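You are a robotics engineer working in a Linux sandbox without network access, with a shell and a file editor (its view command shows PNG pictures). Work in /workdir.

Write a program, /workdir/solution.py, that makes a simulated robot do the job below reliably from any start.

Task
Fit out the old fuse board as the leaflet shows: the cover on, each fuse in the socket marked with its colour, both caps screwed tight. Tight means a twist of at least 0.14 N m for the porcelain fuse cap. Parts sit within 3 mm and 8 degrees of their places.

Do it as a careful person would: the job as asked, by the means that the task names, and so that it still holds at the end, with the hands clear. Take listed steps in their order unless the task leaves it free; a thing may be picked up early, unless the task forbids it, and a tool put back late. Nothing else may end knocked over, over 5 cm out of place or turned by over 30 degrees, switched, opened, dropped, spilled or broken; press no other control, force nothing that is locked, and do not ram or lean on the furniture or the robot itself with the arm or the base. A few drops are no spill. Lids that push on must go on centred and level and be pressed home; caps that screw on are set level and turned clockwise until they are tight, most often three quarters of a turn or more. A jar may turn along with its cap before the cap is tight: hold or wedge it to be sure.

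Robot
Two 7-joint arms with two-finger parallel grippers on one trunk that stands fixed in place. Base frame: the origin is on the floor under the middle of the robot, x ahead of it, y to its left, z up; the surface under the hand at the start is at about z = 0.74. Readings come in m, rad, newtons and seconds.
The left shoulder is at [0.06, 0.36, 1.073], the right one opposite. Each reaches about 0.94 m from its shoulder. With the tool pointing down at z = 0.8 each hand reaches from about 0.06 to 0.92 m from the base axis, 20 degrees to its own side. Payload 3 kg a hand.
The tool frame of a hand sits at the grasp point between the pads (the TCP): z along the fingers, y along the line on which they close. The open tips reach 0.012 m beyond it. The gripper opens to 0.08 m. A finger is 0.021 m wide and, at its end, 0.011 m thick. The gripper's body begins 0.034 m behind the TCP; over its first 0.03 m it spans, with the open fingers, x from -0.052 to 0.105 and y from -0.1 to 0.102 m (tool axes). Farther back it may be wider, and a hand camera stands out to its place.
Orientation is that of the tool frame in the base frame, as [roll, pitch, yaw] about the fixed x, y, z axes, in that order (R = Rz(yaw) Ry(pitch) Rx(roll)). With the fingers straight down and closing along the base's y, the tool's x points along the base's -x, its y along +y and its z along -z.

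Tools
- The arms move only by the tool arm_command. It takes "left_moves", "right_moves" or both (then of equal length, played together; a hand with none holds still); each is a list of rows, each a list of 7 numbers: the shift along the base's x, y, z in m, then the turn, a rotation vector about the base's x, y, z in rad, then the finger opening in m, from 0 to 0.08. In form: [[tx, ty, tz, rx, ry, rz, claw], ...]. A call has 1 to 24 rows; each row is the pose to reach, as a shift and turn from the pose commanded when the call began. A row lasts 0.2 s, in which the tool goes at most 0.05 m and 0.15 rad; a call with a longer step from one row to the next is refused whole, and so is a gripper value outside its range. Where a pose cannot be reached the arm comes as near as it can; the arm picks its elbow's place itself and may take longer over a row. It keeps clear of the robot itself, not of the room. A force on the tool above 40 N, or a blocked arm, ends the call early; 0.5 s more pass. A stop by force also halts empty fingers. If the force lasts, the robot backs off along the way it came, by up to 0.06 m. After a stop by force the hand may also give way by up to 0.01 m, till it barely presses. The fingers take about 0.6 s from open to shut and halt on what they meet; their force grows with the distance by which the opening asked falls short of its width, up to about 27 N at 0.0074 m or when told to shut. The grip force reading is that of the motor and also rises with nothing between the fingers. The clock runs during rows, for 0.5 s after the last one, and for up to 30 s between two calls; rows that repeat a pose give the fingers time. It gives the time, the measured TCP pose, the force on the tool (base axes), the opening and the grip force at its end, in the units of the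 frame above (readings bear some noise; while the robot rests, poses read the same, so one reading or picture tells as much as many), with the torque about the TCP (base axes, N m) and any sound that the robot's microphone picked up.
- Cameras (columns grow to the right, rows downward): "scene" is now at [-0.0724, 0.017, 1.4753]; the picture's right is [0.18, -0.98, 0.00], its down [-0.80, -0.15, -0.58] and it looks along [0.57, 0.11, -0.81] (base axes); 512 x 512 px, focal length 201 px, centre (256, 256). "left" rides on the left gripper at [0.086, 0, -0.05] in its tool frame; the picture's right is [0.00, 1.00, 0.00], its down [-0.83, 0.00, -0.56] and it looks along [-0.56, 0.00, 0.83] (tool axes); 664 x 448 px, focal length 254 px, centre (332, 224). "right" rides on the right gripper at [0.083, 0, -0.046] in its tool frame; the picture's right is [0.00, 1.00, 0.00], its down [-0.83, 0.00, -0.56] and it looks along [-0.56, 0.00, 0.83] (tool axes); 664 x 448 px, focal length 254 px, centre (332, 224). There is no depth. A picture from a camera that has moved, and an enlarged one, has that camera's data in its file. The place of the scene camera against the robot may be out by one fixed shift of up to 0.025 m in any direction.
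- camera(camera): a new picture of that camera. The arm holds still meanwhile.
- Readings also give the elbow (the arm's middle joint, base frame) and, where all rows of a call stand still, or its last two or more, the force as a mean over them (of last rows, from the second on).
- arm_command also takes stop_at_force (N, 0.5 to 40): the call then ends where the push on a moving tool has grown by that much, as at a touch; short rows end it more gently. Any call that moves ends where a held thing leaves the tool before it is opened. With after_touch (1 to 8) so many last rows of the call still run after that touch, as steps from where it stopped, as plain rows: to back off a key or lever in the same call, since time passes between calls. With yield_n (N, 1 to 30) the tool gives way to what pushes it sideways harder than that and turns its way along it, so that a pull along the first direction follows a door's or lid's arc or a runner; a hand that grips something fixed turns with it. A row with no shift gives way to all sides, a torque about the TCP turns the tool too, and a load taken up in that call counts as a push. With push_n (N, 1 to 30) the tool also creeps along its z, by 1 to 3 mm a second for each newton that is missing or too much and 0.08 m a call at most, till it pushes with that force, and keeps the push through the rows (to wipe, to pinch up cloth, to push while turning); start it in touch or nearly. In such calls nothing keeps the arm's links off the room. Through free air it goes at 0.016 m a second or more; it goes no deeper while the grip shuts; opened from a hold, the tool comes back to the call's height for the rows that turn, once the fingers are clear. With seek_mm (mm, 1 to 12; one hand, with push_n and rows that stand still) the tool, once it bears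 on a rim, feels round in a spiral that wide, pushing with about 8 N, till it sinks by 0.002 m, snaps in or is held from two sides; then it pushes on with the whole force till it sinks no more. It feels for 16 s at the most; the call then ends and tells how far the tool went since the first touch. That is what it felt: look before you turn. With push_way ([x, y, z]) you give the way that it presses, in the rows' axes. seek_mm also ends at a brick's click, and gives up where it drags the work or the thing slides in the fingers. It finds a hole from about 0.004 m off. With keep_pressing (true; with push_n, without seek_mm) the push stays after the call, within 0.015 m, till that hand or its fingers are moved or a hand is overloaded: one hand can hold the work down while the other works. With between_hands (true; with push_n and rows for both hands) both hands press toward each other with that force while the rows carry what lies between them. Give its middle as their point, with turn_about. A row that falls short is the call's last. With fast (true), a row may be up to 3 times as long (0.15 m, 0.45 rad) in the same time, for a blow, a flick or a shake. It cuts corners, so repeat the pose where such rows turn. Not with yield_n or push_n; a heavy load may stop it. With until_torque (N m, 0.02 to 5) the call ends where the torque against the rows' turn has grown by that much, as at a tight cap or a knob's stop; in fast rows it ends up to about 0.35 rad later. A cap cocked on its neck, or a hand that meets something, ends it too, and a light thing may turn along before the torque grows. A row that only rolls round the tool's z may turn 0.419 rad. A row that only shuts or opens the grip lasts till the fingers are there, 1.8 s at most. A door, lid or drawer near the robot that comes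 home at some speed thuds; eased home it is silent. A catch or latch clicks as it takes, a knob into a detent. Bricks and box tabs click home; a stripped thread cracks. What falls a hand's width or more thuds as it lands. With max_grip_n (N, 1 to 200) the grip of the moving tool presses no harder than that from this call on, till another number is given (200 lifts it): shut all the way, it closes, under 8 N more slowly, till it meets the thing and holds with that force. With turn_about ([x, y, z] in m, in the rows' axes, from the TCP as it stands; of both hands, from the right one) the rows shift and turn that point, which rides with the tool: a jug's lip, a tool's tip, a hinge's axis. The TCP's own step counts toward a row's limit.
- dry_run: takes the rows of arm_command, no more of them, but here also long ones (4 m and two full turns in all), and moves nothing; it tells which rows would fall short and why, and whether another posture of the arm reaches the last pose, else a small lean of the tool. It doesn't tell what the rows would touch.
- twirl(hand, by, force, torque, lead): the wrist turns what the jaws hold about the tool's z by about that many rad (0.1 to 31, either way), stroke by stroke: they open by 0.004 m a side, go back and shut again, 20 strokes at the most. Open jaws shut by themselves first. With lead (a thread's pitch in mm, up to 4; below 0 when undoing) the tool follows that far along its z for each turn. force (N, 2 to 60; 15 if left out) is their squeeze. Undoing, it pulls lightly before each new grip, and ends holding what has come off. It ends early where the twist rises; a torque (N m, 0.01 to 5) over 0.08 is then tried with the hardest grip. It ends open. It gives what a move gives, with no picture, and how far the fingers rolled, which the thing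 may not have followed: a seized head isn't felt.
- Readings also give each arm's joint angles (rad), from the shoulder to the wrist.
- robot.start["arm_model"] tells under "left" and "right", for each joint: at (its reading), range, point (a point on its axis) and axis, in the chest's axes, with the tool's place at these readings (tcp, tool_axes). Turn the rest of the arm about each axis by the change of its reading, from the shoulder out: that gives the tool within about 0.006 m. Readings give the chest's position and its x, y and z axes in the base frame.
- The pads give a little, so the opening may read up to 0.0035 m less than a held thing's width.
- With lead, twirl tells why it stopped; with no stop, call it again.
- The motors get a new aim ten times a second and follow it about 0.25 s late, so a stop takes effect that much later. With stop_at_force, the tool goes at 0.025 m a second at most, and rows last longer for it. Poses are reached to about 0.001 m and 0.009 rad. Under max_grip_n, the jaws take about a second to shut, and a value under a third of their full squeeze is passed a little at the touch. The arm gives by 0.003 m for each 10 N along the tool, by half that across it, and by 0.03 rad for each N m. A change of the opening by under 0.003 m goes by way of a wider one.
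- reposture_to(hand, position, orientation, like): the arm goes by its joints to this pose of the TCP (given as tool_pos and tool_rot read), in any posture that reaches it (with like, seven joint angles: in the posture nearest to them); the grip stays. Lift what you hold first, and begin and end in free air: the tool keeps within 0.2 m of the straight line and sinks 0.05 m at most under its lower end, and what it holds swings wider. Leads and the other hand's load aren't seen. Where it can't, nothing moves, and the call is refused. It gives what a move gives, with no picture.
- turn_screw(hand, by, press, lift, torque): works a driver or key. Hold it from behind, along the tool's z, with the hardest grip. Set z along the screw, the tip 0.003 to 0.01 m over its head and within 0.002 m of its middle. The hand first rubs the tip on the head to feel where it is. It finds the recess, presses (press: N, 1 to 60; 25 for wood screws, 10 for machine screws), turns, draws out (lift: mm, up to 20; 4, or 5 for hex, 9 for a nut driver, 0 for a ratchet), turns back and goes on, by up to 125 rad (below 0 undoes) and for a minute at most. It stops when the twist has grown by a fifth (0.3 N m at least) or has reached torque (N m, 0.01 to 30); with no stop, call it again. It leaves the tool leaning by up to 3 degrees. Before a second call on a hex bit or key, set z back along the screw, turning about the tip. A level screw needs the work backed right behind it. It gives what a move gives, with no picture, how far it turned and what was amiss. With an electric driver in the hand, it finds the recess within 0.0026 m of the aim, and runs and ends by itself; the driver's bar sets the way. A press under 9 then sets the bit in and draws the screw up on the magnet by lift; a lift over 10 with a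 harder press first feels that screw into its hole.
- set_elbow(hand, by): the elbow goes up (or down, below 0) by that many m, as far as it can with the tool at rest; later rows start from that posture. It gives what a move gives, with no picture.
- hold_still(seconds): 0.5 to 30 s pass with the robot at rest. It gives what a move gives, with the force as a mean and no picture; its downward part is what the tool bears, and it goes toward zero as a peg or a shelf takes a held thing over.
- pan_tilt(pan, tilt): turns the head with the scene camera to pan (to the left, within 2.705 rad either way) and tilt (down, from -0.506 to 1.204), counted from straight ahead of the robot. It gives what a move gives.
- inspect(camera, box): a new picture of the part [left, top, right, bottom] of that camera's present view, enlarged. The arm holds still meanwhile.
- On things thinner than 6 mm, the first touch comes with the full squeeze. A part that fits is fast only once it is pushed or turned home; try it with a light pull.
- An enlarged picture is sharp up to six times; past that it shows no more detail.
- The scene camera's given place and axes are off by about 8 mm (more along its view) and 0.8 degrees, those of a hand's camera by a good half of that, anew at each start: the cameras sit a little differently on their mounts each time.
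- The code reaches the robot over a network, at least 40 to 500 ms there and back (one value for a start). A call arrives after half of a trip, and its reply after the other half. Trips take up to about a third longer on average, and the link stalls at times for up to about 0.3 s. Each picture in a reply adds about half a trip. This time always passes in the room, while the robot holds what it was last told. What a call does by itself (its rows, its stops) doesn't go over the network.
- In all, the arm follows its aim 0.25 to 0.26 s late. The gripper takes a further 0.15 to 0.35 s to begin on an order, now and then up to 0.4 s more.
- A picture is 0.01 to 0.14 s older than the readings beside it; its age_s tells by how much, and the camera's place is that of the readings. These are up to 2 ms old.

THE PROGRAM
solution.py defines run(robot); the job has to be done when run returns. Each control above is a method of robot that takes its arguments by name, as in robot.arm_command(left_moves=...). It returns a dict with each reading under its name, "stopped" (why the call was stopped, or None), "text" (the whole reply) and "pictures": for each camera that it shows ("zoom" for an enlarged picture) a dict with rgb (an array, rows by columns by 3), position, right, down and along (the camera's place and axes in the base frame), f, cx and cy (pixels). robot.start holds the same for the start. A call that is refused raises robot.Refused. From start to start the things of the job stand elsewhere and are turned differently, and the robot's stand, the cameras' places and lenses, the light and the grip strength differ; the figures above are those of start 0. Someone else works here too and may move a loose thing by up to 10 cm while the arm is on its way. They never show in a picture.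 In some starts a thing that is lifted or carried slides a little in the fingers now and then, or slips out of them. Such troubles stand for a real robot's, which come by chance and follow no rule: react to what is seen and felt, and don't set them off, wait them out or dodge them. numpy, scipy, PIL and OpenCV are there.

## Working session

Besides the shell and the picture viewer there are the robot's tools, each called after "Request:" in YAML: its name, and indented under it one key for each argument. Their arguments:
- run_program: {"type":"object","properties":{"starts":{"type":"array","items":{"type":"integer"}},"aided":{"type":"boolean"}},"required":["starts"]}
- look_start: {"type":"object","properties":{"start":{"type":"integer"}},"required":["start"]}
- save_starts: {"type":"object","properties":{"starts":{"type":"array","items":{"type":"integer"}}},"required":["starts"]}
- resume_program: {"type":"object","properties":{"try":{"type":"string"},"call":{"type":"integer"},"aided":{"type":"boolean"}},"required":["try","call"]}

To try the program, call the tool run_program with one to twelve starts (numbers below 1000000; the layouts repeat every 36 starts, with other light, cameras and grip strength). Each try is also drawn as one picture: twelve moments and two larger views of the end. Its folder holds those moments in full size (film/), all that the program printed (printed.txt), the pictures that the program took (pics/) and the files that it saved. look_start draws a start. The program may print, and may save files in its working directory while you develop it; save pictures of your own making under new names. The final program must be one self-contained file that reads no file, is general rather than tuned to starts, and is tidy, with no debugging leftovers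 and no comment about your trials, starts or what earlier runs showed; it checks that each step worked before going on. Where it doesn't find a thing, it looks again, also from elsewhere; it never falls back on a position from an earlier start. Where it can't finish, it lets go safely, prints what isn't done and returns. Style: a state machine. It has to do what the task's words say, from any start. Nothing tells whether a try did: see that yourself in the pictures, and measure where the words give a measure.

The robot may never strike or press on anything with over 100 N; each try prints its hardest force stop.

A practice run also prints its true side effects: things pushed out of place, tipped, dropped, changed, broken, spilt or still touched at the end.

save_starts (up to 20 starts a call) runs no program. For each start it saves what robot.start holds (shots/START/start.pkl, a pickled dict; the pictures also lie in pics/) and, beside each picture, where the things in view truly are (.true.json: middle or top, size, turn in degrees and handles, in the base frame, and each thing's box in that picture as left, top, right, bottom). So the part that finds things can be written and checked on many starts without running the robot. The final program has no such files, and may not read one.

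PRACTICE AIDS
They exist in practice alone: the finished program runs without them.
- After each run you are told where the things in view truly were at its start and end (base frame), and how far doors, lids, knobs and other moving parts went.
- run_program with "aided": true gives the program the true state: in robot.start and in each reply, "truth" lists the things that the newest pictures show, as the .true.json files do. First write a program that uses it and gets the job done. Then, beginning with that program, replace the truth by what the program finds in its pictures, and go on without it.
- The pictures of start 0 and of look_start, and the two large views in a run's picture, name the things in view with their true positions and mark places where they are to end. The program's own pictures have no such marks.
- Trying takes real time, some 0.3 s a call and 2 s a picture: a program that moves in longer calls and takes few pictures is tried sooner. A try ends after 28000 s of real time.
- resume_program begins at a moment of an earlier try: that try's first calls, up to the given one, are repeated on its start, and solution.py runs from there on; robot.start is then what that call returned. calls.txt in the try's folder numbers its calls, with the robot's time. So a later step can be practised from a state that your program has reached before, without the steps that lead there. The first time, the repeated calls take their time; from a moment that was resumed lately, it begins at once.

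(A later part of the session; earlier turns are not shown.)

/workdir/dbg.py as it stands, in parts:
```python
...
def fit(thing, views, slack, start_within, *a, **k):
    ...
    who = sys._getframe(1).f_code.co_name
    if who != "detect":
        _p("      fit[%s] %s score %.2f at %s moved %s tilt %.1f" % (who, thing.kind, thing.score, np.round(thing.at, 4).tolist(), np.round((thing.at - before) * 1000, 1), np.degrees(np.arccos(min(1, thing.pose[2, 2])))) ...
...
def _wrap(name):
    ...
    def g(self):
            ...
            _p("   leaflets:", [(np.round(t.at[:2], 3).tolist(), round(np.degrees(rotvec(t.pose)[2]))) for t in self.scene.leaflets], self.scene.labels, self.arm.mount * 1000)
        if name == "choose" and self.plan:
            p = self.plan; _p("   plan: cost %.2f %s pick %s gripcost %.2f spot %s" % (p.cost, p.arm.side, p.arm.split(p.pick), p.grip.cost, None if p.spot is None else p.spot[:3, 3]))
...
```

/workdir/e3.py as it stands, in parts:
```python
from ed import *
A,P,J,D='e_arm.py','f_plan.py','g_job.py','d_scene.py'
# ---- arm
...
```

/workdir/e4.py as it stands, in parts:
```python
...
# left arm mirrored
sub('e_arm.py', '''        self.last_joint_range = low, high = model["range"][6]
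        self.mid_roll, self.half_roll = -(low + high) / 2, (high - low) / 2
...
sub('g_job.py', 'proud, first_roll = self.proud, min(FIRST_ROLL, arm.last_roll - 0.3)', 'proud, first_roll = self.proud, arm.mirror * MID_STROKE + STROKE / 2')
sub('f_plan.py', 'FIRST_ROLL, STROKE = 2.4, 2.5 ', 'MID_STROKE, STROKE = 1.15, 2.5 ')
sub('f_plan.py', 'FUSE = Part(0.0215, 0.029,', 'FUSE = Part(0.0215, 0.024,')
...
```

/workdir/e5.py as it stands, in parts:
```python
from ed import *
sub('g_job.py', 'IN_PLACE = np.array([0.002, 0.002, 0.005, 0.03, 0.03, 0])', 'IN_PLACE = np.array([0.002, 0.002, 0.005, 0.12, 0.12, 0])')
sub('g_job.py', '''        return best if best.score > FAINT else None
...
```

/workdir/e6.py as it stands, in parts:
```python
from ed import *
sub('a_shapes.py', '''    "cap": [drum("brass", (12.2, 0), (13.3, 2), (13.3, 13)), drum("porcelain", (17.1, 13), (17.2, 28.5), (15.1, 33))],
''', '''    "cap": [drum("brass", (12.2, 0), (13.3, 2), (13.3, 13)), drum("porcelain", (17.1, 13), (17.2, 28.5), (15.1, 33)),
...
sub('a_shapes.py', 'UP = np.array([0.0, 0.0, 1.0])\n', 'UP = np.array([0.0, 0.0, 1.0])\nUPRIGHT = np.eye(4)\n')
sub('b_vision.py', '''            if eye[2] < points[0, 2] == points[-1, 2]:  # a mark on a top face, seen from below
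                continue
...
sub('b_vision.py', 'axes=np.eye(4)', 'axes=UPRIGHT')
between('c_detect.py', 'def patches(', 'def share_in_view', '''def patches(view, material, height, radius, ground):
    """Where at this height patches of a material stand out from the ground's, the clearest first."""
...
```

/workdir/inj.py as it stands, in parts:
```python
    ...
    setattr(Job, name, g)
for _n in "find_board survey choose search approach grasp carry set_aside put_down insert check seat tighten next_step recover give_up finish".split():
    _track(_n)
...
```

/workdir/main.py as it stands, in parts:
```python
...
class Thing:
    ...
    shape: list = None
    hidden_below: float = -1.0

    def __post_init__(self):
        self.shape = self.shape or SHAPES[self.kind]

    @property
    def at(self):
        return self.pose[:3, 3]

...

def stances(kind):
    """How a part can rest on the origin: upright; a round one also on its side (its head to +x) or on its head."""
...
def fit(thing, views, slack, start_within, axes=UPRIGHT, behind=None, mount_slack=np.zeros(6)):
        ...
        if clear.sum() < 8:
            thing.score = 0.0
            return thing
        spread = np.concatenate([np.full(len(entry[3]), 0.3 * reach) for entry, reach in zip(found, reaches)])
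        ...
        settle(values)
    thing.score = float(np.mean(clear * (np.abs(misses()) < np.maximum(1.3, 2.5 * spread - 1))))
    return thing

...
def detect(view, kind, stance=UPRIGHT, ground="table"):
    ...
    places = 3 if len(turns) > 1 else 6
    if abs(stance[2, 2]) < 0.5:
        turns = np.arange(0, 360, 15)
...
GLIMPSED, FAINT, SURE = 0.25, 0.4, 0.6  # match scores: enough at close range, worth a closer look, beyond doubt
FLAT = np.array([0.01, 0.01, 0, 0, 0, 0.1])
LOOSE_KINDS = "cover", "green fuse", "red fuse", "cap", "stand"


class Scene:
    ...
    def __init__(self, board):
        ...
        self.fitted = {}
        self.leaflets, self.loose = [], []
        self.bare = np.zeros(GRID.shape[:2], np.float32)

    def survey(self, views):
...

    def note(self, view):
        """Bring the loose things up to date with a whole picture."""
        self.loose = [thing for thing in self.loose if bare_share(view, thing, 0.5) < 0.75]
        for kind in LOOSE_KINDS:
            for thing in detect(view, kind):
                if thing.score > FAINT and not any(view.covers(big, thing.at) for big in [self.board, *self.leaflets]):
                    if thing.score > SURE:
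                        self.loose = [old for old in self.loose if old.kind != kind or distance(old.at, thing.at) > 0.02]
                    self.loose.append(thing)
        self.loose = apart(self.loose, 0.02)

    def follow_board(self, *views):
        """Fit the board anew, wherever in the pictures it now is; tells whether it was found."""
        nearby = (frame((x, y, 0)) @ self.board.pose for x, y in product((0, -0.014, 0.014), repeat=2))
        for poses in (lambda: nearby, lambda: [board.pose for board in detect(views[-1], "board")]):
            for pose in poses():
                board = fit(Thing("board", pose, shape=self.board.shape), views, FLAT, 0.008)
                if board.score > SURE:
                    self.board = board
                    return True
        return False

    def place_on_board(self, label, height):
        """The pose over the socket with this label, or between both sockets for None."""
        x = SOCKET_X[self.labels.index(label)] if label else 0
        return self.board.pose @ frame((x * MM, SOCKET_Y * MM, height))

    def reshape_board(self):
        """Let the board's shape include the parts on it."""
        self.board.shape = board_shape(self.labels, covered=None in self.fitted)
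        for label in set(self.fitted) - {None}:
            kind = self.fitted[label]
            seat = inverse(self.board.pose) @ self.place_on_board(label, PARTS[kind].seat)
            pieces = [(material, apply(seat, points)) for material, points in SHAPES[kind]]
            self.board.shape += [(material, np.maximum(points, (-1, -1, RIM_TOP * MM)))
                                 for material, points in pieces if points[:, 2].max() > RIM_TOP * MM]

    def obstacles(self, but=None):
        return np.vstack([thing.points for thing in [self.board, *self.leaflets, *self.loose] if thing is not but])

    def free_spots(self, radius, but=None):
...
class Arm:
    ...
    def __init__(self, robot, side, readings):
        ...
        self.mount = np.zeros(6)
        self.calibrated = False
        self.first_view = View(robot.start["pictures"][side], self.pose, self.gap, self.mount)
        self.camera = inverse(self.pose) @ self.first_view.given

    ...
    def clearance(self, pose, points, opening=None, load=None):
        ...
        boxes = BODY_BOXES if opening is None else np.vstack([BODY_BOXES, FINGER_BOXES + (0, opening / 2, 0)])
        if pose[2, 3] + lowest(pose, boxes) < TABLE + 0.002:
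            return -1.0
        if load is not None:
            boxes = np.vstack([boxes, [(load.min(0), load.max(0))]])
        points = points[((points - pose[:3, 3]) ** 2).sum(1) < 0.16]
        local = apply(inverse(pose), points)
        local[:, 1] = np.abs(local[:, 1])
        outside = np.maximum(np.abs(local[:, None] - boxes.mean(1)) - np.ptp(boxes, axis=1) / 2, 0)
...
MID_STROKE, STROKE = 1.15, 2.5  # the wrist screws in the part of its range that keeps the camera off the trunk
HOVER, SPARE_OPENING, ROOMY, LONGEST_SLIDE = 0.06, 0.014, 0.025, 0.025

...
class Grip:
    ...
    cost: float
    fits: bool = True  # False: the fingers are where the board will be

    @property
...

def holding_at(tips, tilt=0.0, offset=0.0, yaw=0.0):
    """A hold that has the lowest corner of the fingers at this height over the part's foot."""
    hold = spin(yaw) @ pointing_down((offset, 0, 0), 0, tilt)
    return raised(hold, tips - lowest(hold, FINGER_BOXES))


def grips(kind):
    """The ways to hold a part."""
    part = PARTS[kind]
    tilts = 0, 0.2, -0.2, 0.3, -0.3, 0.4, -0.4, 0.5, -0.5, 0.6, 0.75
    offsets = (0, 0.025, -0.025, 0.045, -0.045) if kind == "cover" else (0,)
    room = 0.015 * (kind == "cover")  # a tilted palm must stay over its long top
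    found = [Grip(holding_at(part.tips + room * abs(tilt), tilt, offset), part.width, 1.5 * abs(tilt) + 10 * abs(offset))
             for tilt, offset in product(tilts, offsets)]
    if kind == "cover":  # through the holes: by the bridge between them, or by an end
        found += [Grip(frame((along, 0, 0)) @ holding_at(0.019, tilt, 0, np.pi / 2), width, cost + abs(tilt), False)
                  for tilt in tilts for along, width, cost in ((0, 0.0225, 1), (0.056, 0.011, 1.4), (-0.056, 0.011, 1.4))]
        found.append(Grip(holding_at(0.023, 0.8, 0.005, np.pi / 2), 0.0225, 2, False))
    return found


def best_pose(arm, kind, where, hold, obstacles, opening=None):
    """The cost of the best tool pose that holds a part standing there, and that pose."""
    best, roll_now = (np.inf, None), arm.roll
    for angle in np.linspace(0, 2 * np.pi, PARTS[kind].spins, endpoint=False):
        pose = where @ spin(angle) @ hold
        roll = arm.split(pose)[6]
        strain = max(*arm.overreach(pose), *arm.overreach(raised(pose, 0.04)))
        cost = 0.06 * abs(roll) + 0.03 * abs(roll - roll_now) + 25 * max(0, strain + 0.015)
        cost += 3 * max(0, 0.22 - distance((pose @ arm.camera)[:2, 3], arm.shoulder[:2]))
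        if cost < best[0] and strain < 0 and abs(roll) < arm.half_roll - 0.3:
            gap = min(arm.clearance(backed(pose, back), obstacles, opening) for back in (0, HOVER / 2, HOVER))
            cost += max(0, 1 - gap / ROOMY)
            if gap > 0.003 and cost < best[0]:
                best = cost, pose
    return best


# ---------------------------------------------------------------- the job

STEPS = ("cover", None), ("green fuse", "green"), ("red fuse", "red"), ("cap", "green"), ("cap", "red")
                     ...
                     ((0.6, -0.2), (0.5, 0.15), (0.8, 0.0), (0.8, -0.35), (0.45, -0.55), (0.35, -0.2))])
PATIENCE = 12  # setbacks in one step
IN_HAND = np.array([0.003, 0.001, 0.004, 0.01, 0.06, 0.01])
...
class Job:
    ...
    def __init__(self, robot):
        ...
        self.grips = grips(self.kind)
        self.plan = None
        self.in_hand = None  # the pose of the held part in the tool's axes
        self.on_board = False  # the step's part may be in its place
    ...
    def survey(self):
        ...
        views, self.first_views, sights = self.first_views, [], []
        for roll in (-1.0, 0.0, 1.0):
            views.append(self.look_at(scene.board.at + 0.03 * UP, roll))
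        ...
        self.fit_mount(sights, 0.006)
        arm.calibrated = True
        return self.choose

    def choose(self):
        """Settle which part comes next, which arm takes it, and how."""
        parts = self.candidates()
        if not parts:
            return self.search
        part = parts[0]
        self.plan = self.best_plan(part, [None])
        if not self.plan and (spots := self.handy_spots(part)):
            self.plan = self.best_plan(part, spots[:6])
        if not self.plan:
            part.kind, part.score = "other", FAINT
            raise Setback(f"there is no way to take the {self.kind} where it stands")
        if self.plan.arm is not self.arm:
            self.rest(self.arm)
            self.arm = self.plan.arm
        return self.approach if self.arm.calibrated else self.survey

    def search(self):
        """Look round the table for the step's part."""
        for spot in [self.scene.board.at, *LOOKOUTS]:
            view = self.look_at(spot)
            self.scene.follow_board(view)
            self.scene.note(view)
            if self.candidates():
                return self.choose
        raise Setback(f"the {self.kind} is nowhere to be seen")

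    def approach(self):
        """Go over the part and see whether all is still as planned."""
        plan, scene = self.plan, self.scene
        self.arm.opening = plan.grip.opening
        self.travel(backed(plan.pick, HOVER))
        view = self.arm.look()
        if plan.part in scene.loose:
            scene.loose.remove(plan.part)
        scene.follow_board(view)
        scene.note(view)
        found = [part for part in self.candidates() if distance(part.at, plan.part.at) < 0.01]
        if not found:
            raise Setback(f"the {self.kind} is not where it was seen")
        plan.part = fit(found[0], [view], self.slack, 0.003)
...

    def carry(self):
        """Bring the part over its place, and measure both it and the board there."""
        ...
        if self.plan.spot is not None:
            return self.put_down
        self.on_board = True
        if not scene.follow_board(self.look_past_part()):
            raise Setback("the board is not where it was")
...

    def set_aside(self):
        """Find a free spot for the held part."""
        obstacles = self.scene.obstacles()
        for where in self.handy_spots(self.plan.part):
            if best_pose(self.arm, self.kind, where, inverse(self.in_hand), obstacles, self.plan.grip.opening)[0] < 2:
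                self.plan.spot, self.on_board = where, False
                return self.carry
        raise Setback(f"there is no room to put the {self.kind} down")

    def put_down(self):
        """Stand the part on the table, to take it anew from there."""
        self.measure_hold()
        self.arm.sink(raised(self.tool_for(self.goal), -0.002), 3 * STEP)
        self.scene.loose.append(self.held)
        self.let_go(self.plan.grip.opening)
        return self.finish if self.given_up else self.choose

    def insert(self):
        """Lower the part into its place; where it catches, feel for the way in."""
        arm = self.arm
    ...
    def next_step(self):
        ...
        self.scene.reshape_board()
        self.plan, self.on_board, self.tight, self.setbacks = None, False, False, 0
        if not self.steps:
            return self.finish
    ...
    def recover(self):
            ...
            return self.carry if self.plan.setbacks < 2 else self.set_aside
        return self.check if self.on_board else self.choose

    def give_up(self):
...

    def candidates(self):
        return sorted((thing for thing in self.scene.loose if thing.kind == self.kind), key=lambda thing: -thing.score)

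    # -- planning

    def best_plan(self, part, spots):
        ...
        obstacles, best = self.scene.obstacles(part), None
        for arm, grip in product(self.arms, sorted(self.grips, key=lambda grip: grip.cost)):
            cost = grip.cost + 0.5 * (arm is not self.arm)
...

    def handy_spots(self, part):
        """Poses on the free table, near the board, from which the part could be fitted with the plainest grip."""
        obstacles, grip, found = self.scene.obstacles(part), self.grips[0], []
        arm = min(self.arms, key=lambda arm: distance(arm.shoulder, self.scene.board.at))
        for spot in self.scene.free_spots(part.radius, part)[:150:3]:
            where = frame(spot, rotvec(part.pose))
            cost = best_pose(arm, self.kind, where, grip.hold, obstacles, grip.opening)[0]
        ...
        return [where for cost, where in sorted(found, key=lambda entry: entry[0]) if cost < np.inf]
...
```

```bash
cd /workdir && cat tr.py mont.py; ls shots | wc -l; cat > t16.py <<'E'
from tl import *
import os
res=[]
for s in sorted(map(int,os.listdir('shots'))):
    for h in('right','left'):
        v=startview(s,h); m=(v.rgb[...,1]>248)&(v.masked==0)
        res.append((m.mean(),s,h))
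res.sort(reverse=True); print([(round(a,3),s,h[0]) for a,s,h in res[:40]])
mont([cv2.resize(np.uint8(startview(s,h).rgb),None,fx=.6,fy=.6,interpolation=cv2.INTER_AREA) for a,s,h in res[:12]],3,'o.png')
E
python3 t16.py
```

```text
import json,pickle,sys
def truth(s):
    out={}
    for c in ['scene','right','left']:
        for t in json.load(open(f'shots/{s}/pics/000_{c}.true.json'))['things']:
            out[(t['name'],tuple(t['centre']))]=t
    return list(out.values())
if __name__=='__main__':
  for s in range(36):
    st=pickle.load(open(f'shots/{s}/start.pkl','rb'))
    print('==',s,st['left_tool_pos'],st['right_tool_pos'],st['chest position'],st['head pan, tilt'],[ (c,p['f']) for c,p in st['pictures'].items()])
    print('   ',' | '.join(f"{t['name'].replace('porcelain fuse ','').replace(' bottle fuse','').replace('two-hole fuse ','').replace('slate fuse ','').replace('wooden fuse ','').replace('fuse board ','')} {t['centre'][0]:.3f},{t['centre'][1]:.3f},{t['centre'][2]:.3f} y{t['yaw']:.0f}"+(f" T{t['tilt']}" if t['tilt'] else '') for t in sorted(truth(s),key=lambda t:t['name'])))
import sys,pickle,numpy as np
from PIL import Image
def load(p):
    return pickle.load(open(p,'rb'))['rgb'] if p.endswith('pkl') else np.array(Image.open(p).convert('RGB'))
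def mont(ims,cols,out):
    H=max(i.shape[0] for i in ims);W=max(i.shape[1] for i in ims)
    rows=(len(ims)+cols-1)//cols; m=np.zeros((rows*H,cols*W,3),np.uint8)
    for k,i in enumerate(ims): m[k//cols*H:k//cols*H+i.shape[0],k%cols*W:k%cols*W+i.shape[1]]=i
    Image.fromarray(m).save(out)
if __name__=='__main__':
    mont([load(p) for p in sys.argv[3:]],int(sys.argv[2]),sys.argv[1])
116
[(np.float64(0.07), 19, 'r'), (np.float64(0.038), 154, 'r'), (np.float64(0.019), 154, 'l'), (np.float64(0.017), 162, 'l'), (np.float64(0.017), 3, 'r'), (np.float64(0.015), 101, 'r'), (np.float64(0.008), 2, 'r'), (np.float64(0.008), 19, 'l'), (np.float64(0.007), 168, 'r'), (np.float64(0.007), 126, 'l'), (np.float64(0.006), 136, 'l'), (np.float64(0.005), 103, 'r'), (np.float64(0.005), 16, 'r'), (np.float64(0.005), 126, 'r'), (np.float64(0.005), 101, 'l'), (np.float64(0.005), 170, 'l'), (np.float64(0.004), 160, 'r'), (np.float64(0.004), 115, 'l'), (np.float64(0.004), 156, 'l'), (np.float64(0.004), 112, 'r'), (np.float64(0.004), 104, 'l'), (np.float64(0.003), 165, 'l'), (np.float64(0.003), 157, 'r'), (np.float64(0.003), 142, 'l'), (np.float64(0.003), 9, 'r'), (np.float64(0.003), 139, 'l'), (np.float64(0.003), 105, 'r'), (np.float64(0.002), 20, 'l'), (np.float64(0.002), 141, 'l'), (np.float64(0.002), 28, 'l'), (np.float64(0.002), 134, 'l'), (np.float64(0.002), 34, 'l'), (np.float64(0.002), 1, 'r'), (np.float64(0.002), 121, 'l'), (np.float64(0.002), 136, 'r'), (np.float64(0.002), 124, 'r'), (np.float64(0.002), 120, 'l'), (np.float64(0.002), 123, 'r'), (np.float64(0.002), 153, 'r'), (np.float64(0.002), 130, 'l')]
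```

View /workdir/o.png

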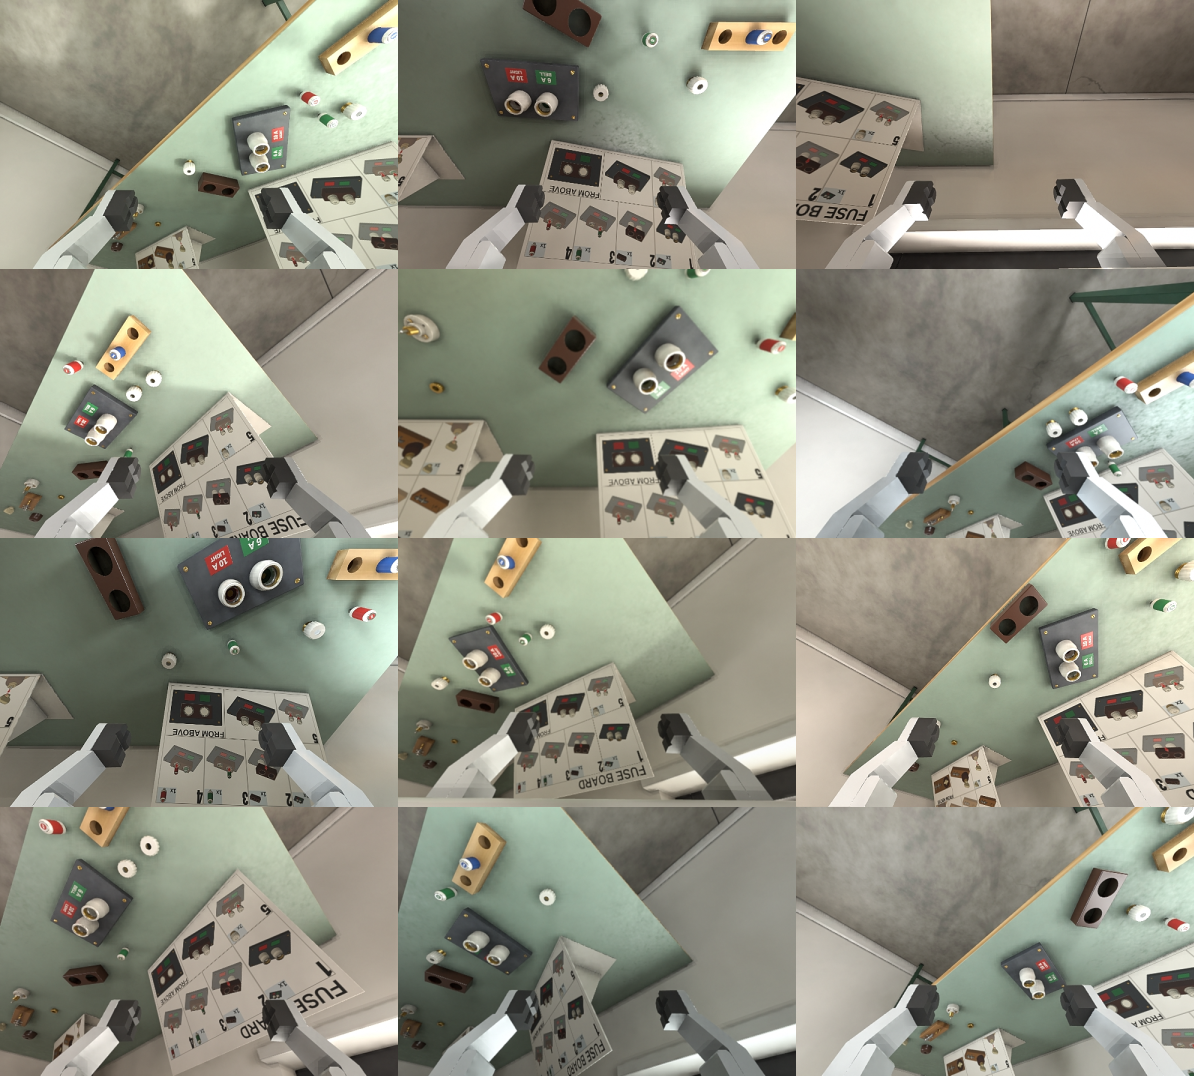

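```bash
cd /workdir && grep -n "^4[0-9]\|43\.0" runs/029_start70/calls.txt | head -8; sed -n 20,34p runs/029_start70/calls.txt | cut -c1-120; grep -n "301.4\|304.0" runs/029_start40/calls.txt | cut -c1-100; cat > x1.py <<'E'

def run(robot):
    readings = dict(robot.hold_still(seconds=0.5)); 
    robot.start.setdefault("pictures", {})
    for s in ("right","left"): robot.start["pictures"][s]=robot.camera(camera=s)["pictures"][s]
    print(list(robot.start.keys()))
    J=Job(robot); a=J.arm; J.rise(a)
    t=np.array([0.756,-0.18,0.767]); box=t+np.array(list(product((-.07,.07),repeat=3)))*(1,1,.3)
    _job[0]=J
    for roll in (-1.6,-0.6,1.2,2.2):
        J.look_at(t,roll); a.look(box)
    print(robot.hold_still(seconds=0.5).get("truth"))
E
./build.sh; cat x1.py >> solution.py
```

```text
25:25 43.0 s arm_command
40:40 69.3 s arm_command
41:41 69.4 s camera
42:42 70.7 s arm_command
43:43 72.1 s arm_command
44:44 74.2 s arm_command
45:45 76.1 s arm_command
46:46 76.2 s camera
20 36.3 s arm_command
21 36.4 s inspect
22 37.4 s arm_command
23 39.3 s arm_command
24 40.3 s arm_command
25 43.0 s arm_command
26 44.4 s arm_command
27 45.8 s arm_command
28 47.2 s arm_command
29 49.3 s arm_command
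30 49.4 s camera
31 54.6 s arm_command
32 54.7 s camera
33 56.6 s arm_command
34 58.1 s arm_command
181:181 301.4 s arm_command
183:183 304.0 s arm_command
```

Request:
resume_program:
  try: "029_start70"
  call: 28
  aided: true

```text
start 70: the program ran to its end; ended at 62 s after 16 calls; force stops 0; side effects: none; picture: runs/034_start70/film.png
truly, at the start (base frame, m): slate fuse board middle [0.672, -0.093, 0.771], turned 40.0 degrees; two-hole fuse cover middle [0.817, -0.286, 0.758], turned 55.0 degrees; red bottle fuse middle [0.363, 0.081, 0.765], turned 7.0 degrees; green bottle fuse middle [0.556, 0.003, 0.765], turned -68.0 degrees; porcelain fuse cap middle [0.593, -0.225, 0.756], turned 24.0 degrees; porcelain fuse cap middle [0.91, -0.151, 0.756], turned 16.0 degrees; blue bottle fuse middle [0.449, 0.018, 0.771], turned 135.0 degrees; wooden fuse stand middle [0.449, 0.018, 0.753], turned -45.0 degrees; fuse board leaflet middle [0.879, 0.147, 0.873], turned -48.0 degrees
truly, at the end (base frame, m): slate fuse board middle [0.672, -0.093, 0.771], turned 40.0 degrees; two-hole fuse cover middle [0.715, -0.136, 0.779], turned 44.0 degrees; red bottle fuse middle [0.363, 0.081, 0.765], turned 7.0 degrees; green bottle fuse middle [0.556, 0.003, 0.765], turned -68.0 degrees; porcelain fuse cap middle [0.593, -0.225, 0.756], turned 24.0 degrees; porcelain fuse cap middle [0.91, -0.151, 0.756], turned 16.0 degrees; fuse board leaflet middle [0.879, 0.147, 0.873], turned -48.0 degrees
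['stopped', 'text', 't', 'left_tool_pos', 'left_tool_rot', 'left_ft_force', 'left_ft_torque', 'left_opening', 'left_gripper_force', 'left_joint angles', 'left_elbow', 'right_tool_pos', 'right_tool_rot', 'right_ft_force', 'right_ft_torque', 'right_opening', 'right_gripper_force', 'right_joint angles', 'right_elbow', "right joints allow a turn about the tool's z of", 'chest position', 'chest axes', 'head pan, tilt', 'truth', 'pictures', 'arm_model']
[{'name': 'slate fuse board', 'centre': [0.672, -0.093, 0.771], 'size': [0.2, 0.13, 0.063], 'yaw': 40.0, 'tilt': 0, 'foot_top_z': [0.74, 0.803]}, {'name': 'two-hole fuse cover', 'centre': [0.715, -0.136, 0.779], 'size': [0.122, 0.054, 0.036], 'yaw': 44.0, 'tilt': 0, 'foot_top_z': [0.761, 0.797]}, {'name': 'red bottle fuse', 'centre': [0.363, 0.081, 0.765], 'size': [0.022, 0.022, 0.05], 'yaw': 7.0, 'tilt': 0, 'foot_top_z': [0.74, 0.79]}, {'name': 'green bottle fuse', 'centre': [0.556, 0.003, 0.765], 'size': [0.022, 0.022, 0.05], 'yaw': -68.0, 'tilt': 0, 'foot_top_z': [0.74, 0.79]}, {'name': 'porcelain fuse cap', 'centre': [0.593, -0.225, 0.756], 'size': [0.034, 0.034, 0.033], 'yaw': 24.0, 'tilt': 0, 'foot_top_z': [0.74, 0.773]}, {'name': 'porcelain fuse cap', 'centre': [0.91, -0.151, 0.756], 'size': [0.034, 0.034, 0.033], 'yaw': 16.0, 'tilt': 0, 'foot_top_z': [0.74, 0.773]}, {'name': 'fuse board leaflet', 'centre': [0.879, 0.147, 0.873], 'size': [0.42, 0.193, 0.265], 'yaw': -48.0, 'tilt': 0, 'foot_top_z': [0.74, 1.005]}]
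```

```bash
cd /workdir && cat > t17.py <<'E'
import sys
from tl import *
run=sys.argv[1]; t=np.array(eval(sys.argv[2])); ims=[]
for n in sys.argv[3:]:
    v=vload(f'runs/{run}/v{int(n):03d}.pkl'); x,y=np.int32(v.project(t)); h=int(0.09*v.focal/S.distance(v.pose[:3,3],t))
    im=np.pad(np.uint8(v.rgb),((500,500),(500,500),(0,0)))[y+500-h:y+500+h,x+500-h:x+500+h]; ims.append(cv2.resize(im,(300,300),interpolation=cv2.INTER_CUBIC))
mont(ims,4,'o.png')
E
ls runs/029_start70/v*.pkl | wc -l; python3 t17.py 029_start70 0.756,-0.18,0.767 10 12 28 29 30 31 32 33
```

```text
55
```

View /workdir/o.png

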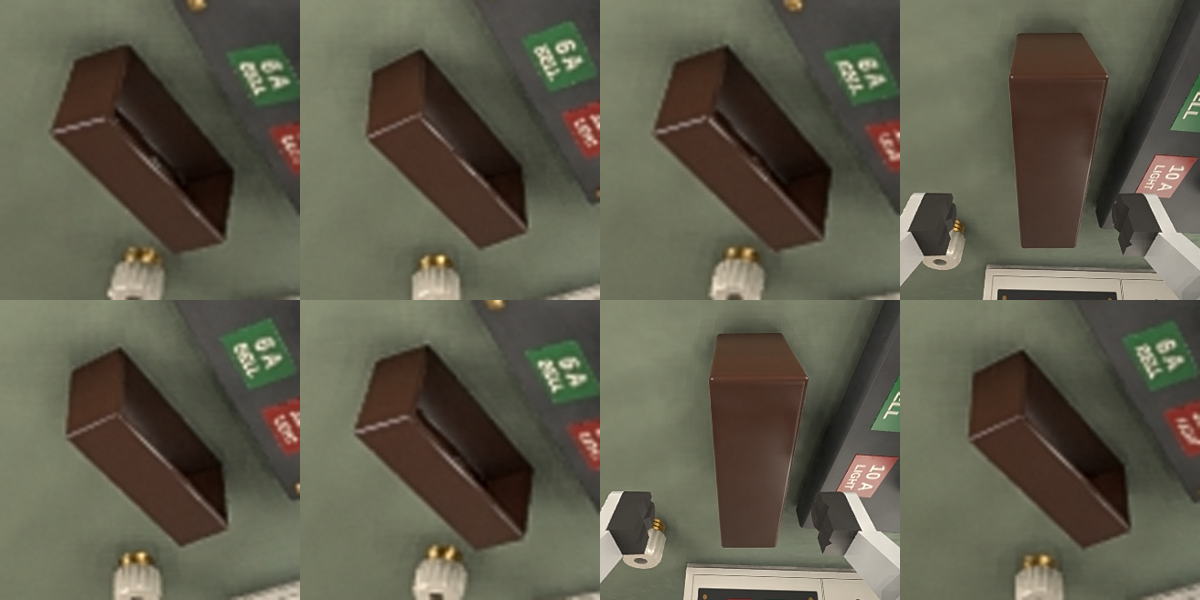

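```bash
cd /workdir && cat > e7.py <<'E'
from ed import *
# ---- shapes
sub('a_shapes.py','''    hidden_below: float = -1.0
''','''    hidden_below: float = -1.0
    support: float = 0.0  # how many more of its edge points were found than missed
''')
between('a_shapes.py','def stances(kind):','\n\n\n# ---' if False else 'XXXX','') if False else None
s=open('src/a_shapes.py').read(); i=s.index('def stances(kind):')
open('src/a_shapes.py','w').write(s[:i]+'''# A round part can be upright, lie on its side, be about to topple onto it, or stand on its head;
# the cover can be upright, stand on an end, lie on a side, or lie on its top.
ROUND_TURNS = (0, 0, 0), (0, np.pi / 2, 0), (0, np.pi / 2 + 0.3, 0), (0, np.pi, 0)
COVER_TURNS = (0, 0, 0), (0, np.pi / 2, 0), (np.pi / 2, 0, 0), (0, np.pi, 0)


def stances(kind):
    """The poses in which a part rests over the origin, the nearest to upright first."""
    found = []
    for turn in COVER_TURNS if kind == "cover" else ROUND_TURNS:
        points = Thing(kind, frame(turn=turn)).points
        shift = (points.min(0) + points.max(0)) * (-0.5, -0.5, 0) - points.min(0) * UP
        found.append(frame(shift, turn) if any(turn) else UPRIGHT)
    return found
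''')
sub('b_vision.py','''            thing.score = 0.0
''','''            thing.score = thing.support = 0.0
''')
sub('b_vision.py','''    thing.score = float(np.mean(clear * (np.abs(misses()) < np.maximum(1.3, 2.5 * spread - 1))))
''','''    hits = clear * (np.abs(misses()) < np.maximum(1.3, 2.5 * spread - 1))
    thing.score, thing.support = float(hits.mean()), float((2 * hits - 1).sum())
''')
sub('b_vision.py','''        self.pose''','''        self.pose''') if False else None
# ---- scene
sub('d_scene.py','''FLAT = np.array([0.01, 0.01, 0, 0, 0, 0.1])
''','''FLAT = np.array([0.01, 0.01, 0, 0, 0, 0.1])
RESTING = np.array([0.01, 0.01, 0.002, 0, 0, 0.2])
LEANING = np.array([0.01, 0.01, 0.01, 0.3, 0.3, 0.3])
''')
sub('d_scene.py','''        self.leaflets, self.loose = [], []
''','''        self.leaflets, self.loose = [], []
        self.doubts = []  # places where what seemed a part came to nothing
''')
between('d_scene.py','    def note(self, view):','    def follow_board','''    def note(self, view):
        """Bring the things that stand upright on the table up to date with a whole picture."""
        self.loose = [thing for thing in self.loose if bare_share(view, thing, 0.5) < 0.75]
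        for thing in chain(*(detect(view, kind) for kind in LOOSE_KINDS)):
            if thing.score > SURE and not self.behind_fixtures(view, thing):
                self.loose = [old for old in self.loose if old.kind != thing.kind or distance(old.at, thing.at) > 0.02]
            if thing.score > FAINT and not self.behind_fixtures(view, thing):
                self.loose.append(thing)
        self.loose = apart(self.loose, 0.027)

    def behind_fixtures(self, view, thing):
        return any(view.covers(fixture, thing.at) for fixture in [self.board, *self.leaflets])

    def settle(self, part):
        """Enter a part that was seen well, in place of all that was taken to be there."""
        outline = cKDTree(part.points[:, :2])
        self.loose = [thing for thing in self.loose if outline.query(thing.middle[:2])[0] > 0.009] + [part]

    def promise(self, thing):
        """A thing's score, less for each time that its place disappointed."""
        return thing.score - 0.3 * sum(distance(place[:2], thing.middle[:2]) < 0.04 for place in self.doubts)

    def suspects(self, view, kind):
        """All that might be a part of this kind in any stance, on the table or on the board."""
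        for _, points in self.board.shape:
            if points[:, 2].max() > 0.03:
                view.hide(apply(self.board.pose, points))
        found = chain(*(detect(view, kind, stance, ground) for stance, ground in product(stances(kind), LEVELS)))
        return [thing for thing in found if not any(view.covers(leaflet, thing.middle) for leaflet in self.leaflets)]

    def identify(self, views, suspect):
        """The part that fits all pictures of a suspect best: as it would rest, unless it clearly leans."""
        guesses = [thing for view in views for thing in self.suspects(view, suspect.kind)
                   if distance(thing.middle, suspect.middle) < 0.03 + suspect.radius]
        guesses = [suspect, *sorted(guesses, key=lambda thing: -thing.score)[:12]]
        resting, leaning = (max((fit(Thing(guess.kind, guess.pose), views, slack, within, behind=self.board)
                                 for guess in guesses), key=lambda thing: thing.support)
                            for slack, within in ((RESTING, 0.006), (LEANING, 0.012)))
        return leaning if leaning.score > resting.score + 0.1 else resting

''')
sub('c_detect.py','''    if abs(stance[2, 2]) < 0.5:''','''    if abs(stance[2, 2]) < 0.9:''')
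# ---- arm
sub('e_arm.py','''        self.calibrated = False
''','''        self.calibrated = False
        self.spoilt = []  # tool poses that came to nothing
''')
between('e_arm.py','        if pose[2, 3] + lowest(pose, boxes) < TABLE + 0.002:','        points = points[','''        if load is not None:
            boxes = np.vstack([boxes, [(load.min(0), load.max(0))]])
        if pose[2, 3] + lowest(pose, boxes) < TABLE + 0.002:
            return -1.0
''')
# ---- plan
sub('f_plan.py','''    fits: bool = True  # False: the fingers are where the board will be
''','''    fits: bool = True  # False: the fingers would be where the board is
''')
between('f_plan.py','def holding_at(','def best_pose','''def holding_at(tips, tilt=0.0, offset=0.0, yaw=0.0):
    """A hold that has the lowest corner of the fingers at this height, and the TCP this far along x."""
    hold = pointing_down((offset, 0, 0), yaw, tilt)
    return raised(hold, tips - lowest(hold, FINGER_BOXES))


def cover_grips():
    """Across its width, upright or overturned; by a corner of its side; and through its holes."""
    _, _, on_side, on_top = stances("cover")
    part, found = PARTS["cover"], []
    for tilt, offset in product(TILTS, (0, 0.025, -0.025, 0.045, -0.045)):
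        hold = holding_at(part.tips + 0.015 * abs(tilt), tilt, offset)  # a tilted palm must stay over its long top
        cost = 1.5 * abs(tilt) + 10 * abs(offset)
        found += [Grip(hold, part.width, cost), Grip(inverse(on_top) @ hold, part.width, cost + 2, False)]
    for tilt, yaw in product((0.75, 0.5, -0.5), (0, np.pi)):
        hold = inverse(on_side) @ spin(yaw) @ holding_at(0.03, tilt, np.sign(tilt) * 0.054)
        found.append(Grip(hold, 0.036, 2, False))
    for tilt, (offset, width, cost) in product(TILTS, ((0, 0.0225, 1), (0.056, 0.011, 1.4), (-0.056, 0.011, 1.4))):
        found.append(Grip(holding_at(0.019, tilt, offset, np.pi / 2), width, cost + abs(tilt), False))
    return found + [Grip(spin(np.pi / 2) @ holding_at(0.023, 0.8, 0.005), 0.0225, 2, False)]


def round_grips(kind):
    """From above, whether it is upright, lies on its side (then near its head) or stands on its head."""
    _, lying, _, on_head = stances(kind)
    part = PARTS[kind]
    found = [Grip(holding_at(part.tips, tilt), part.width, 1.5 * abs(tilt)) for tilt in TILTS]
    for tilt, yaw in product(TILTS, (0, np.pi)):
        hold = inverse(lying) @ holding_at(0.004, tilt, -0.42 * lying[0, 3], yaw)
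        found.append(Grip(hold, part.width, 2 + 0.5 * hold[2, 2] + 0.5 * abs(tilt), hold[2, 2] < -LEAST_DIP))
    return found + [Grip(inverse(on_head) @ holding_at(part.tips - 0.003, tilt), part.width, 2, False) for tilt in TILTS]


def grips(kind):
    """The ways to hold a part, the plainest first."""
    return sorted(cover_grips() if kind == "cover" else round_grips(kind), key=lambda grip: grip.cost)


def workable(pose):
    """Do the fingers point down, and close about level?"""
    return pose[2, 2] < -LEAST_DIP and abs(pose[2, 1]) < 0.5


''')
sub('f_plan.py','''HOVER, SPARE''','''TILTS = 0, 0.2, -0.2, 0.3, -0.3, 0.4, -0.4, 0.5, -0.5, 0.6, 0.75
LEAST_DIP = 0.3  # of the fingers' direction
HOVER, SPARE''')
between('f_plan.py','def best_pose','            gap = min(','''def best_pose(arm, kind, where, hold, obstacles, opening=None):
    """The cost of the best tool pose that holds a part resting there, and that pose."""
    best, roll_now = (np.inf, None), arm.roll
    angles = np.linspace(0, 2 * np.pi, PARTS[kind].spins, endpoint=False)
    for pose in filter(workable, (where @ spin(angle) @ hold for angle in angles)):
        roll = arm.split(pose)[6]
        strain = max(*arm.overreach(pose), *arm.overreach(raised(pose, 0.04)))
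        inward = pose[:2, 2] @ unit(arm.shoulder - pose[:3, 3])[:2]
        cost = 0.06 * abs(roll) + 0.03 * abs(roll - roll_now) + 25 * max(0, strain + 0.015)
        cost += 3 * max(0, 0.22 - distance((pose @ arm.camera)[:2, 3], arm.shoulder[:2]))
        cost += 2 * abs(pose[2, 1]) + 2 * max(0, inward - 0.4)
        cost += sum(max(0, 1 - distance(pose[:3] * (1, 1, 1, 20), other[:3] * (1, 1, 1, 20))) for other in arm.spoilt)
        if cost < best[0] and strain < 0 and abs(roll) < arm.half_roll - 0.3:
''')
# ---- job
sub('g_job.py','''        self.plan = None
        self.in_hand''','''        self.target = None  # the step's part as it was last seen at rest
        self.plan = None
        self.in_hand''')
sub('g_job.py','''        arm.calibrated = True
        return self.choose
''','''        arm.calibrated = True
        return self.prepare if self.target else self.choose
''')
between('g_job.py','    def choose(self):','    def carry(self):','''    def choose(self):
        """Take the surest of the known things that could be the step's part."""
        parts = [thing for thing in self.scene.loose if thing.kind == self.kind and self.scene.promise(thing) > SURE]
        self.target = max(parts, key=self.scene.promise, default=None)
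        return self.prepare if self.target else self.search

    def search(self):
        """Look round the table for the step's part, however it rests, and examine all that might be it."""
        scene = self.scene
        last_place = (self.target or scene.board).middle
        for spot, roll in product([last_place, scene.board.at, *LOOKOUTS], SIDES):
            view = self.look_at(spot, roll)
            scene.follow_board(view)
            scene.note(view)
            for suspect in sorted(scene.suspects(view, self.kind),
                                  key=lambda thing: distance(thing.middle, last_place) - scene.promise(thing)):
                if scene.promise(suspect) > FAINT and self.examine(suspect):
                    return self.prepare
        scene.doubts.clear()
        raise Setback(f"the {self.kind} is nowhere to be seen")

    def prepare(self):
        """Settle which arm takes the part, how, and whether it must be put down on the way."""
        scene, part = self.scene, self.target
        scene.settle(part)
        plans = (self.best_plan(part, spots) for spots in chain([[None]], self.handy_spots(part)) if spots)
        self.plan = next(filter(None, plans), None)
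        if not self.plan:
            scene.loose = [thing for thing in scene.loose if thing.score > SURE]
            scene.doubts.append(part.middle)
            raise Setback(f"there is no way to take the {self.kind} where it is")
        if self.plan.arm is not self.arm:
            self.rest(self.arm)
            self.arm = self.plan.arm
        return self.approach if self.arm.calibrated else self.survey

    def approach(self):
        """Go over the part and see whether all is still as planned."""
        arm, plan, scene, known = self.arm, self.plan, self.scene, self.target
        arm.opening = plan.grip.opening
        self.travel(backed(plan.pick, HOVER))
        view = arm.look()
        scene.loose.remove(known)
        scene.follow_board(view)
        scene.note(view)
        guesses = [thing for thing in [known, *scene.loose]
                   if thing.kind == self.kind and distance(thing.at, known.at) < 0.6 * known.radius]
        part = max((self.refit(guess, view) for guess in guesses), key=lambda thing: thing.score)
        if part.score < FAINT:
            arm.spoilt.append(plan.pick)
            scene.doubts.append(known.middle)
            raise Setback(f"the {self.kind} is not where it was seen")
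        self.target = part
        scene.settle(part)
        pick = best_pose(arm, self.kind, part.pose, plan.grip.hold, scene.obstacles(part), plan.grip.opening)[1]
        if pick is None:
            self.setbacks += 1
            arm.spoilt.append(plan.pick)
            return self.prepare
        plan.pick = pick
        return self.grasp

    def grasp(self):
        """Go down round the part, look once more, shut the fingers and lift."""
        arm, plan = self.arm, self.plan
        hold = inverse(self.target.pose) @ plan.pick
        arm.spoilt.append(plan.pick)  # if this comes to nothing, another pose gets its turn
        self.reach_down(plan.pick)
        part = self.refit(self.target, arm.look(self.target.points))
        if part.score < GLIMPSED or distance((part.pose @ hold)[:3, 3], plan.pick[:3, 3]) > 0.005:
            raise Setback(f"the {self.kind} is not between the fingers")
        arm.creep(part.pose @ hold)
        self.in_hand = inverse(hold)
        self.in_hand[::2, 3] = (inverse(arm.pose) @ part.pose)[::2, 3]
        self.scene.loose.remove(self.target)
        arm.grip(0)
        self.check_hold()
        self.on_board = True
        arm.go(raised(arm.pose, 0.01), arm.within_reach(raised(arm.pose, HOVER)))
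        return self.carry

''')
sub('g_job.py','''            return self.put_down
        self.on_board = True
''','''            return self.put_down
''')
between('g_job.py','    def set_aside(self):','    def insert(self):','''    def set_aside(self):
        """Find a free spot for the held part."""
        obstacles = self.scene.obstacles()
        for where in chain.from_iterable(self.handy_spots(self.target)):
            if best_pose(self.arm, self.kind, where, inverse(self.in_hand), obstacles, self.plan.grip.opening)[0] < 2:
                self.plan.spot = where
                return self.carry
        raise Setback(f"there is no room to put the {self.kind} down")

    def put_down(self):
        """Set the part on the table, to take it anew from there."""
        self.measure_hold()
        self.arm.sink(raised(self.tool_for(self.goal), -0.002), 3 * STEP)
        self.target, self.on_board = self.held, False
        self.setbacks += 1
        self.let_go(self.plan.grip.opening)
        return self.finish if self.given_up else self.search

''')
sub('g_job.py','''        self.plan, self.on_board, self.tight, self.setbacks = None, False, False, 0
''','''        self.target, self.plan, self.on_board, self.tight, self.setbacks = None, None, False, False, 0
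        self.arm.spoilt.clear()
''')
sub('g_job.py','''        return self.check if self.on_board else self.choose
''','''        return self.check if self.on_board else self.search
''')
between('g_job.py','''    @property
    def slack(self):''','''    @property
    def seat_pose''','')
between('g_job.py','    def candidates(self):','    # -- planning','')
sub('g_job.py','''product(self.arms, sorted(self.grips, key=lambda grip: grip.cost)):''','''product(self.arms, self.grips):''')
between('g_job.py','    def handy_spots(self, part):','    def tool_for','''    def handy_spots(self, part):
        """For one stance after the other: poses on the free table from which the part is easy to take on."""
        obstacles, board = self.scene.obstacles(part), self.scene.board
        arm = min(self.arms, key=lambda arm: distance(arm.shoulder, board.at))
        spots = self.scene.free_spots(Thing(self.kind, UPRIGHT).radius, part)[:150:4]
        for stance in stances(self.kind):
            grip = min((grip for grip in self.grips if workable(stance @ grip.hold)), key=lambda grip: not grip.fits)
            found = []
            for heading in np.arange(8) * np.pi / 4:
                poses = [frame(spot, heading * UP) @ stance for spot in spots]
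                costs = [best_pose(arm, self.kind, pose, grip.hold, obstacles, grip.opening)[0]
                         + distance(spot, board.at) + distance(spot, part.at) for spot, pose in zip(spots, poses)]
                found += [(costs[k], poses[k]) for k in np.argsort(costs)[:3] if costs[k] < np.inf]
            yield [pose for _, pose in sorted(found, key=lambda entry: entry[0])]

''')
sub('g_job.py','''    def fit_mount(self''','''    def examine(self, suspect):
        """Look at a suspect from three sides, enlarged; tells whether it is the step's part."""
        views = []
        for roll in SIDES:
            self.aim_at(suspect.middle, roll)
            views.append(self.arm.look(suspect.middle + (0.03 + suspect.radius) * np.vstack([np.eye(3), -np.eye(3)])))
        part = self.scene.identify(views, suspect)
        if part.score < self.part.likeness:
            self.scene.doubts.append(suspect.middle)
            return False
        self.target = part
        return True

    def refit(self, part, view):
        return fit(Thing(self.kind, part.pose), [view], RESTING, 0.004, behind=self.scene.board)

    def fit_mount(self''')
between('g_job.py','    def look_at(self','    def look_past_part','''    def aim_at(self, spot, roll):
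        self.rise(self.arm)
        if not self.holding:
            self.arm.opening = 0.08
        self.arm.go(self.arm.viewpoint(spot, roll))

    def look_at(self, spot, roll=0.0):
        self.aim_at(spot, roll)
        return self.look_past_part()

''')
sub('g_job.py','''        for roll in (-1.0, 0.0, 1.0):''','''        for roll in SIDES:''')
sub('g_job.py','''PATIENCE = 12''','''SIDES = -1.1, 0.0, 1.1  # rolls of the hand that show a thing from three sides
PATIENCE = 12''')
sub('g_job.py','''        if arm.go(*min(routes, key=risk)):
''','''        if arm.go(*min(routes, key=risk)):
            arm.spoilt.append(goal)
''')
E
python3 e7.py && sed -i 's/choose search approach/choose search prepare approach/' dbg.py inj.py && sed -i 's/if name == "choose" and self.plan:/if name == "prepare" and self.plan:/; s/if who != "detect":/if who not in ("detect", "follow_board") and not (who == "<genexpr>" and sys._getframe(2).f_code.co_name != "approach"):/' dbg.py && cat >> dbg.py <<'E'
_identify = Scene.identify
def _log_identify(self, views, suspect):
    part = _identify(self, views, suspect)
    _pickle.dump(dict(kind=suspect.kind, pose=suspect.pose, leaflets=[l.pose for l in self.leaflets], found=part.pose, score=part.score), open("id%03d.pkl" % (_count[0] - 3), "wb"))
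    _p("   IDENTIFY suspect %.2f at %s z.z %.2f -> score %.2f support %.0f middle %s z-axis %s" % (suspect.score, suspect.middle, suspect.pose[2, 2], part.score, part.support, part.middle, part.pose[:3, 2]))
    return part
Scene.identify = _log_identify
E
./build.sh && python3 -c "
import main as S, numpy as np
np.set_printoptions(precision=3,suppress=True)
for k in ('cap','red fuse','cover'):
    print(k,len(S.grips(k)),[s[:3,3] for s in S.stances(k)])
    for st in S.stances(k):
        g=min((g for g in S.grips(k) if S.workable(st@g.hold)),key=lambda g:not g.fits); p=st@g.hold
        print('  onward',g.cost,g.fits,p[:3,3],p[:3,2],'low',p[2,3]+S.lowest(p,S.BODY_BOXES),p[2,3]+S.lowest(p,S.FINGER_BOXES))
"
```

```text
cap 44 [array([0., 0., 0.]), array([-0.016,  0.   ,  0.017]), array([-0.016,  0.   ,  0.025]), array([-0.   ,  0.   ,  0.033])]
  onward 0.0 True [0.    0.    0.019] [ 0.  0. -1.] low 0.05299999999999999 0.007000000000000001
  onward 0.6000000000000001 True [0.006 0.    0.017] [-0.921  0.    -0.389] low -0.016818335674424197 0.0023953089582644527
  onward 2.0052908288456748 True [0.007 0.    0.02 ] [-0.644  0.    -0.765] low 0.01491244021890126 0.0037274737186598524
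  onward 2 False [-0.     0.     0.016] [ 0.  0. -1.] low 0.04999999999999999 0.003999999999999998
red fuse 44 [array([0., 0., 0.]), array([-0.028,  0.   ,  0.011]), array([-0.027,  0.   ,  0.024]), array([-0.  ,  0.  ,  0.05])]
  onward 0.0 True [0.    0.    0.036] [ 0.  0. -1.] low 0.06999999999999999 0.024
  onward 0.6000000000000001 True [0.011 0.    0.011] [-0.921  0.    -0.389] low -0.02326833567442419 -0.004054691041735543
  onward 2.0052908288456748 True [0.013 0.    0.02 ] [-0.644  0.    -0.765] low 0.015079812104894428 0.0038948456046530196
  onward 2 False [0.    0.    0.033] [ 0.  0. -1.] low 0.06699999999999999 0.020999999999999998
cover 150 [array([0., 0., 0.]), array([-0.018,  0.   ,  0.061]), array([0.   , 0.018, 0.027]), array([-0.   ,  0.   ,  0.036])]
  onward 0.0 True [0.    0.    0.019] [ 0.  0. -1.] low 0.05299999999999999 0.007000000000000001
  onward 0.6000000000000001 True [0.01  0.    0.061] [-0.921  0.    -0.389] low 0.026981664325575805 0.04619530895826446
  onward 1.4 False [ 0.    -0.016  0.027] [-0.     0.921 -0.389] low -0.05739224172581172 0.012195308958264461
  onward 2.0 False [-0.     0.     0.019] [ 0.  0. -1.] low 0.05299999999999999 0.007000000000000001
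```

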